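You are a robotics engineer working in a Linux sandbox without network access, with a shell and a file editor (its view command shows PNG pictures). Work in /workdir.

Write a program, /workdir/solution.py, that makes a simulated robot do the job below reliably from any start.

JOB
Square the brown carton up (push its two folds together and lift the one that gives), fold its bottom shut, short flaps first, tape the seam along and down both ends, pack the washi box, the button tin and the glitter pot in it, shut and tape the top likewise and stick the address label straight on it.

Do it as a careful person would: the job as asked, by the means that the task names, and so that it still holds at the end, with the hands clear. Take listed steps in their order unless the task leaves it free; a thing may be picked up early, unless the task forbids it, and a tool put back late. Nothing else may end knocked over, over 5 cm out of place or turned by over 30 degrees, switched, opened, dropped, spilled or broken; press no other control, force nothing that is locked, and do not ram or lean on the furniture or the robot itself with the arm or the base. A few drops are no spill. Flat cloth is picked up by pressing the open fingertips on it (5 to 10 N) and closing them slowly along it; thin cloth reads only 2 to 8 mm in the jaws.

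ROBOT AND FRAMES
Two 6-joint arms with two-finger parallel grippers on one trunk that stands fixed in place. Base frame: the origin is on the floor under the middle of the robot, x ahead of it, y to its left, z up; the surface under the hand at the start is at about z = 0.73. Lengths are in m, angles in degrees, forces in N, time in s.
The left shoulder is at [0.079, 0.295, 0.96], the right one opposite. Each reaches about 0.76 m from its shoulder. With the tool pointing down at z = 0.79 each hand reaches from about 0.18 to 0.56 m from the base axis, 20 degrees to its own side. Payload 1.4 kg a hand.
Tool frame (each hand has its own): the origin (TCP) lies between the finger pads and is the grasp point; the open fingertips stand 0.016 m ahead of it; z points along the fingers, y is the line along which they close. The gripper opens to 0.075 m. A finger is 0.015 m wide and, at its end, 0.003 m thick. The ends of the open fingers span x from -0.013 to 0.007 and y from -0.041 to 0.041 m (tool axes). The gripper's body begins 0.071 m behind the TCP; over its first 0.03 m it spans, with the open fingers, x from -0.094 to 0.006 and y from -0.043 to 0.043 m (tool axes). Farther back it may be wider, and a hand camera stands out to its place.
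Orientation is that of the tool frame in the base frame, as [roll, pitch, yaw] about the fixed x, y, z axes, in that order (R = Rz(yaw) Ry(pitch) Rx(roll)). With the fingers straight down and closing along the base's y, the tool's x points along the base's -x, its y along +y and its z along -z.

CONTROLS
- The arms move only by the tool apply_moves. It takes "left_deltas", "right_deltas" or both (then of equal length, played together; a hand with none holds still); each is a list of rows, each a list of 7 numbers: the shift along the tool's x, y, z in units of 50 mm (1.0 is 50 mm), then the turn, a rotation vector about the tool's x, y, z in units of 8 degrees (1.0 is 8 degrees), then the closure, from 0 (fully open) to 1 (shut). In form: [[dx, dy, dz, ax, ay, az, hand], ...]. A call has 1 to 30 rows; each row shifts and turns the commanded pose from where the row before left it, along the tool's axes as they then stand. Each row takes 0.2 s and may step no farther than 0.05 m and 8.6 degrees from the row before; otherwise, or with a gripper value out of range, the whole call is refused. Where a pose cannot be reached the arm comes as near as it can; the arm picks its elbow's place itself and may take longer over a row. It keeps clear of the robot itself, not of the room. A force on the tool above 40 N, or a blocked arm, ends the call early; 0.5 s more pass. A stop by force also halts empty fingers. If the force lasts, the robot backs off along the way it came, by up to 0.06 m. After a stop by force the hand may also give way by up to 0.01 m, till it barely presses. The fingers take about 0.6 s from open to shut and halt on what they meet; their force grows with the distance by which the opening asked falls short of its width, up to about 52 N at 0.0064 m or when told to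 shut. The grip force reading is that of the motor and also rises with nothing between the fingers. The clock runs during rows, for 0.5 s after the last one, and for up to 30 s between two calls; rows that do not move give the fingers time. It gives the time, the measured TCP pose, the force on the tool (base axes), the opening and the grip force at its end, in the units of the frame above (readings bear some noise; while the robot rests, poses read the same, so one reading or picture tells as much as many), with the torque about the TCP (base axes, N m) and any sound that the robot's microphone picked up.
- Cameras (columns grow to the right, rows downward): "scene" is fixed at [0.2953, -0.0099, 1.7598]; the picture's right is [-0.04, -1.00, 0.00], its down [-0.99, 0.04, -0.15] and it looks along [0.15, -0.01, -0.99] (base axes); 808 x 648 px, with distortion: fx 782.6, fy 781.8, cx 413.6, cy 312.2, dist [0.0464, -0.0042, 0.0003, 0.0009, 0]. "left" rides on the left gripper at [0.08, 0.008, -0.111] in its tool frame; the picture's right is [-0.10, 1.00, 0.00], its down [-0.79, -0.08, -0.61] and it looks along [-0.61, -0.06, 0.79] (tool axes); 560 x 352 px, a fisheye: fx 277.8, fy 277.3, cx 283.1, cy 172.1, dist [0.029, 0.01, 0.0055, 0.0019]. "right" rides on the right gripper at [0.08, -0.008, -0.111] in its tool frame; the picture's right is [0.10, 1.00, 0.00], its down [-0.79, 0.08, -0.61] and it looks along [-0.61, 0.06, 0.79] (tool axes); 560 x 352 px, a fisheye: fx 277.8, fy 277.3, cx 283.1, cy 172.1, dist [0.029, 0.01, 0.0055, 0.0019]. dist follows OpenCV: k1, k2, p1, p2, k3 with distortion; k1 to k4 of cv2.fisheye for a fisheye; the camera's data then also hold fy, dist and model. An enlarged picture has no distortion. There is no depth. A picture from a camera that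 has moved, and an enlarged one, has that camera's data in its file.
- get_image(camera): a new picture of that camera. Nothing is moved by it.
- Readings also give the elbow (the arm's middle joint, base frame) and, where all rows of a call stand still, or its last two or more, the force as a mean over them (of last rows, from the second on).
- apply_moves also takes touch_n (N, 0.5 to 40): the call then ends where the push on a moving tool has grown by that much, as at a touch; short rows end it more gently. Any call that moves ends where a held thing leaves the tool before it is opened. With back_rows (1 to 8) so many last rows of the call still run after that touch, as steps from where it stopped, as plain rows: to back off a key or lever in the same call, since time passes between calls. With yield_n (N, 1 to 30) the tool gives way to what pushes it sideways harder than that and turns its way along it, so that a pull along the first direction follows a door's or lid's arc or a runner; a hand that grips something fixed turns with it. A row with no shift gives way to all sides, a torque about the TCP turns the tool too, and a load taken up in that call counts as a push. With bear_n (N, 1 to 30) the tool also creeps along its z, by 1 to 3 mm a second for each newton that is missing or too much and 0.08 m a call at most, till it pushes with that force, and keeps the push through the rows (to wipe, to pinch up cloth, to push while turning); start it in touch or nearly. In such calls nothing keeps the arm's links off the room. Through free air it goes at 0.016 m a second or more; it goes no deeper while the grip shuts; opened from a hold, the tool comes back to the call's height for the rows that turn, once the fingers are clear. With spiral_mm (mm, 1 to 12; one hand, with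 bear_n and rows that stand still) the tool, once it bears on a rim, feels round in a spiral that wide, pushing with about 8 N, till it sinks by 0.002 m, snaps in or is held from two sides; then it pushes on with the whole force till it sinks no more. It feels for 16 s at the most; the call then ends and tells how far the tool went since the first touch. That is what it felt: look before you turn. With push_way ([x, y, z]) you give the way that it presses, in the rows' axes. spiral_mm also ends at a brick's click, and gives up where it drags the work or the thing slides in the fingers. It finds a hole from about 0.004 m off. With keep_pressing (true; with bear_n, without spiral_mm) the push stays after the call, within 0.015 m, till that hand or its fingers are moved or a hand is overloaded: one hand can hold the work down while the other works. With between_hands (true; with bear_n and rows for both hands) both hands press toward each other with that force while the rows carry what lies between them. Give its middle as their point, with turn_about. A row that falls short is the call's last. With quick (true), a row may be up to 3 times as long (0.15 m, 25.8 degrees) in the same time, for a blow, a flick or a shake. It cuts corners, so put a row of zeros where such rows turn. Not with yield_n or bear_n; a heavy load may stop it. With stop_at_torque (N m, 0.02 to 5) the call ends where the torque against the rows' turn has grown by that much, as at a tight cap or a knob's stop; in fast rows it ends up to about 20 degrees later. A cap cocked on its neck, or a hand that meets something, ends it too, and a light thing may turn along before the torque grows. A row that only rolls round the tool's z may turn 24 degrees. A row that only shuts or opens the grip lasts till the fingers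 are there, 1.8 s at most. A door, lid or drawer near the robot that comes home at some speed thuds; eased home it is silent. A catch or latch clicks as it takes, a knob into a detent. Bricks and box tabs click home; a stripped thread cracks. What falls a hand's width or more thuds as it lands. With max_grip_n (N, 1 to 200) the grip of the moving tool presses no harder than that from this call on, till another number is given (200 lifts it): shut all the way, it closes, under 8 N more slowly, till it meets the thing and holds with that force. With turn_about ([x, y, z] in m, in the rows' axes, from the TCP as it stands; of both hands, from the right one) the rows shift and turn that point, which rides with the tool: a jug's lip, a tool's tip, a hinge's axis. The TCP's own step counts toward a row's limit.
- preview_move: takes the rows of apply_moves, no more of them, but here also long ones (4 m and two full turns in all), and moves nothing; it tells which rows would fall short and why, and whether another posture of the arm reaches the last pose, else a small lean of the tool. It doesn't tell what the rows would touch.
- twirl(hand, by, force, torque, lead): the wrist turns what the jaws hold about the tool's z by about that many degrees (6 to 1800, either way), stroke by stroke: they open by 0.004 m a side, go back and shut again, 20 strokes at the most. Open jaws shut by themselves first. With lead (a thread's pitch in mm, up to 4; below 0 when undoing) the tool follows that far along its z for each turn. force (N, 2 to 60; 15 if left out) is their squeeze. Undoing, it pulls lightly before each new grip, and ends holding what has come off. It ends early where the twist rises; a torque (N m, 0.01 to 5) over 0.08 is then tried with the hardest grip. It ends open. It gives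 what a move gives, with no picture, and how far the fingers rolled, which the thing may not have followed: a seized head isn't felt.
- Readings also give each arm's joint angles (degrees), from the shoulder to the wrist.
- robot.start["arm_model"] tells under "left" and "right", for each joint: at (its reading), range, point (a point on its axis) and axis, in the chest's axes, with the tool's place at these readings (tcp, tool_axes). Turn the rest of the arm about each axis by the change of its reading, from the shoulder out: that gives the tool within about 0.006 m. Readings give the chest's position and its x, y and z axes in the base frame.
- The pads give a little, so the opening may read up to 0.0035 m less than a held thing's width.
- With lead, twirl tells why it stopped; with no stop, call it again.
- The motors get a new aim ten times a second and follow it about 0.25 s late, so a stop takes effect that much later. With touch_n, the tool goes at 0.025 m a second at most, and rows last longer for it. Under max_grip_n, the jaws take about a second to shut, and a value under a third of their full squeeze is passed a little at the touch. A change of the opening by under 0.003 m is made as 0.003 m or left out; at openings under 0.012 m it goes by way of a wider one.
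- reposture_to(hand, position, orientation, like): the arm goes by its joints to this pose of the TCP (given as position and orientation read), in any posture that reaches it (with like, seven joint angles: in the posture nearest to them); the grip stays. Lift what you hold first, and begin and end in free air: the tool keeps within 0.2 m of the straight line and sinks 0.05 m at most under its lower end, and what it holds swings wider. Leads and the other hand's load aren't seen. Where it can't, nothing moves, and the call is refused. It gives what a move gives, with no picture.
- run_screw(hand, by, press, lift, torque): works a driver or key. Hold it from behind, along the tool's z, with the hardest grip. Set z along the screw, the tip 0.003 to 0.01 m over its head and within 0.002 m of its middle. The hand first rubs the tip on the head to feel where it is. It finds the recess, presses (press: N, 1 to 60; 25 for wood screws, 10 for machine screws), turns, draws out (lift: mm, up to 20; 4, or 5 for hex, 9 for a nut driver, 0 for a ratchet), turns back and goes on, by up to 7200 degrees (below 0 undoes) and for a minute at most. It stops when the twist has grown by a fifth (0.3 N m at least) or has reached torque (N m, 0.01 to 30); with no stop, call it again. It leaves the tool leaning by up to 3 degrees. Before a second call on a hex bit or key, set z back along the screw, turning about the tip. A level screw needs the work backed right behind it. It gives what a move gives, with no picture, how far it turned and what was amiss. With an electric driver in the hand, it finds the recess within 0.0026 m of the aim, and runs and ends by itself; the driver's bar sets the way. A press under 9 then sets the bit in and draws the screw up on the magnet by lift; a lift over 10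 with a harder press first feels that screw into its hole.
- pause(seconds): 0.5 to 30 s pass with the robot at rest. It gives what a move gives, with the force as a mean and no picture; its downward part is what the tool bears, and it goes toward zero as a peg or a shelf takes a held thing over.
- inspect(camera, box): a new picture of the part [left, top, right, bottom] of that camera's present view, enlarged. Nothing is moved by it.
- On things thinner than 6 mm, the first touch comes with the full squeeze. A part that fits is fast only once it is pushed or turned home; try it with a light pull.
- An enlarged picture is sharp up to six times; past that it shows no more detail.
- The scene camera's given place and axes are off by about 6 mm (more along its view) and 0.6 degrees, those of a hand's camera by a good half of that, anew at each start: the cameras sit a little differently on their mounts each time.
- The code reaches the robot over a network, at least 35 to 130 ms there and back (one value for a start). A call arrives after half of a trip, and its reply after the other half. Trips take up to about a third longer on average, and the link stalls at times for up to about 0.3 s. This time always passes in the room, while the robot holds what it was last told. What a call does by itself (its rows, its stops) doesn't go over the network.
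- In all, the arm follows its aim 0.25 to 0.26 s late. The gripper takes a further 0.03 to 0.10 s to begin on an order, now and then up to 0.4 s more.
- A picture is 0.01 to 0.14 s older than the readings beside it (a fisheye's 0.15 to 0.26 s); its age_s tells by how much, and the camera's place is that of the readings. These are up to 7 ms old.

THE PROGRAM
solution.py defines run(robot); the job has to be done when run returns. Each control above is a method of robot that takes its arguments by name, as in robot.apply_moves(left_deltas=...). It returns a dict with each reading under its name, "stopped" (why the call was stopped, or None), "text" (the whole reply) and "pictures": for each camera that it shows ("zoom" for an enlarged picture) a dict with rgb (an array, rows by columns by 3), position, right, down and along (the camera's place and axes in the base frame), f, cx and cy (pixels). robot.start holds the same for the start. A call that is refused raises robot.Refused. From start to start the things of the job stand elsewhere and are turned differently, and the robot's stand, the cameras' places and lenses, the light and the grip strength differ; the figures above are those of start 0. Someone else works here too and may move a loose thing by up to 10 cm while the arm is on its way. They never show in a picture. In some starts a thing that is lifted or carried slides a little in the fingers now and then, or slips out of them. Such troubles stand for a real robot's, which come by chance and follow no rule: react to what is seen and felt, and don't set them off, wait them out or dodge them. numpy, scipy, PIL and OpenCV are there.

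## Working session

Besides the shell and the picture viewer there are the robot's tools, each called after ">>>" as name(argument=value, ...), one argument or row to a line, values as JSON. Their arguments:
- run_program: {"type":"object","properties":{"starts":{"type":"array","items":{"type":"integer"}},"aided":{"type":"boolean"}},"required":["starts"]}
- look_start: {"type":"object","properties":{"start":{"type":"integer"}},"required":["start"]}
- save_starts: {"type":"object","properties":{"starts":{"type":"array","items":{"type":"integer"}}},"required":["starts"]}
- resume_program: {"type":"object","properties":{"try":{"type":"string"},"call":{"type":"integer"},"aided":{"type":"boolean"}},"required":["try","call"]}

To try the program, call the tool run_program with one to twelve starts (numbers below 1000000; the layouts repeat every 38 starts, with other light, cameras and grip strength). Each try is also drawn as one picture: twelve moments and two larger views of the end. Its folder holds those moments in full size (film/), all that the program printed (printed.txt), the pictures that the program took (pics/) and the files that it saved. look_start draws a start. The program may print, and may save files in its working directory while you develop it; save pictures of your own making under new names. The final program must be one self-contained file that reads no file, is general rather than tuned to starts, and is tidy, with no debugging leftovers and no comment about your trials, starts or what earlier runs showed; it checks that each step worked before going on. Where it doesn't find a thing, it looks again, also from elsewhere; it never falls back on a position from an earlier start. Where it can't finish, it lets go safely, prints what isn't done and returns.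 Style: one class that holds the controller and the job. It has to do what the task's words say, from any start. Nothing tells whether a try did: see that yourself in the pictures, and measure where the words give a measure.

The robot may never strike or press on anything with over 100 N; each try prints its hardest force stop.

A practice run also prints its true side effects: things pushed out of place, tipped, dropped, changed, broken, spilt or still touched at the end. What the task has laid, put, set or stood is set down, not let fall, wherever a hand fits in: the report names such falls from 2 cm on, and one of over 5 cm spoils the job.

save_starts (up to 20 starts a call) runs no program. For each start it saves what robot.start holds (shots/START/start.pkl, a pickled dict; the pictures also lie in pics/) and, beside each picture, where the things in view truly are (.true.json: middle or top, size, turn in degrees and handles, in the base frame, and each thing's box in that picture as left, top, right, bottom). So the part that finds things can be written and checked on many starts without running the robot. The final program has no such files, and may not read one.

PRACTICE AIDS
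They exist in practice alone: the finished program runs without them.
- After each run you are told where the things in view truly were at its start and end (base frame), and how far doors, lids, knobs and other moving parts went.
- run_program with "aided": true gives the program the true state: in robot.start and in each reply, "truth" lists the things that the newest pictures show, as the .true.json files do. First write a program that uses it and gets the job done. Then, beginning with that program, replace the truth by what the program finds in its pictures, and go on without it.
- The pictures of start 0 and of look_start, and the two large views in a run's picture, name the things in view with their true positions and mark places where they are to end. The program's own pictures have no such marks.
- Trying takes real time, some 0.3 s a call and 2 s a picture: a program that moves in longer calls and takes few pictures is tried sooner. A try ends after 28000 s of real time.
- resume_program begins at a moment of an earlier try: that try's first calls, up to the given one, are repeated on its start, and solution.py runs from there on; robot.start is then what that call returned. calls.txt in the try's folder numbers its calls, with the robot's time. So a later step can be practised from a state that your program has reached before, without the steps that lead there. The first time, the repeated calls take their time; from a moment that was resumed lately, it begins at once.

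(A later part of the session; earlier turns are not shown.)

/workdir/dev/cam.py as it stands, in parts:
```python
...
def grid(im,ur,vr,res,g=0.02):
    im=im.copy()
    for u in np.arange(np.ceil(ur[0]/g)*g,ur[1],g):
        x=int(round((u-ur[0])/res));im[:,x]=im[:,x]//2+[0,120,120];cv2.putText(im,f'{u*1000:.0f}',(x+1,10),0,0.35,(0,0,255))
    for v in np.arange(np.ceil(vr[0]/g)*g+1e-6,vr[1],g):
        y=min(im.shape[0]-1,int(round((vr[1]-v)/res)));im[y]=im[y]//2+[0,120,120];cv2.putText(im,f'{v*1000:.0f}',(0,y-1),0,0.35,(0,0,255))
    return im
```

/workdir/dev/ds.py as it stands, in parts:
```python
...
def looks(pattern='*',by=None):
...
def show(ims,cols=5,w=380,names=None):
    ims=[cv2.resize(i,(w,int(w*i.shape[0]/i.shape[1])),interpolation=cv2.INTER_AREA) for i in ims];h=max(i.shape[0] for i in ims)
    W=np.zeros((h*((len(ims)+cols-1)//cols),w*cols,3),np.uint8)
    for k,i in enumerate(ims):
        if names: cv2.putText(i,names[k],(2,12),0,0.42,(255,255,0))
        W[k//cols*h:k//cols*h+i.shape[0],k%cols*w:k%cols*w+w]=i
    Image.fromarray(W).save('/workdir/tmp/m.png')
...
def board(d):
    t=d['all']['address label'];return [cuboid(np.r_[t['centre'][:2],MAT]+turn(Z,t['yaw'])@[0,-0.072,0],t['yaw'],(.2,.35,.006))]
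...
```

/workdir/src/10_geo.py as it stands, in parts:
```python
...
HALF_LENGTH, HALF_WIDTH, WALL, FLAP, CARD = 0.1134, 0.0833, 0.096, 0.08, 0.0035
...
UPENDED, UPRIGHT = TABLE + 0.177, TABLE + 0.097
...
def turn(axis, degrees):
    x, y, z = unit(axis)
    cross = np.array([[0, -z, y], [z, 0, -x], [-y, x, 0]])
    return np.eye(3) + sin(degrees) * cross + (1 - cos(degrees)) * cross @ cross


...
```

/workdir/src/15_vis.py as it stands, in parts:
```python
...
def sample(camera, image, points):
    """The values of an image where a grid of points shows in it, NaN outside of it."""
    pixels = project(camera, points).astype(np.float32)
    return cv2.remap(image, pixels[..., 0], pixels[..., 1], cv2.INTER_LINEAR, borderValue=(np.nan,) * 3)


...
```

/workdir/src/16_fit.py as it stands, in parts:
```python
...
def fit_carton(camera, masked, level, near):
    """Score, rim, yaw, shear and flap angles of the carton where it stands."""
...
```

```bash
cd /workdir && cp -r src src_ctx9 && cp dev/wrap.py dev/wrap_ctx9.py && cat > tmp/a.py <<'E'
exec(open('/workdir/dev/ds.py').read())
ims=[];names=[]
for d in looks('07*','peek half_taped'):
    c=d['camera'];rim,yaw=d['rim'],d['yaw'];F=turn(Z,yaw)
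    w=c['tints'][...,0]+c['tints'][...,1]
    if c.get('model')=='fisheye':
        g=grid(np.arange(0.02,-0.1,-.001),np.arange(-.1,.1,.001),-HALF_LENGTH)[...,[1,2,0]]
    else:
        s,rim,yaw,sh,fl=fit_carton(c,board(d),UPENDED,d['place']);F=turn(Z,yaw);print(fl)
        g=grid(np.arange(-.06,.06,.001),np.arange(-.13,.07,.001),0.004)
    P=rim+g@F.T
    ims+=[c['rgb'],np.nan_to_num(sample(c,c['rgb'].astype(np.float32),P)).astype(np.uint8),cv2.applyColorMap(np.uint8(np.clip(np.nan_to_num(sample(c,w,P))*300,0,255)),cv2.COLORMAP_JET)[...,::-1].copy()];names+=[d['name']]*3
show(ims,6,300,names)
E
OMP_NUM_THREADS=1 python3 tmp/a.py
```

```text
[90. 86. 90. 90.]
[90. 90. 82. 86.]
[50. 88. 54. 52.]
[90. 90. 86. 86.]
```

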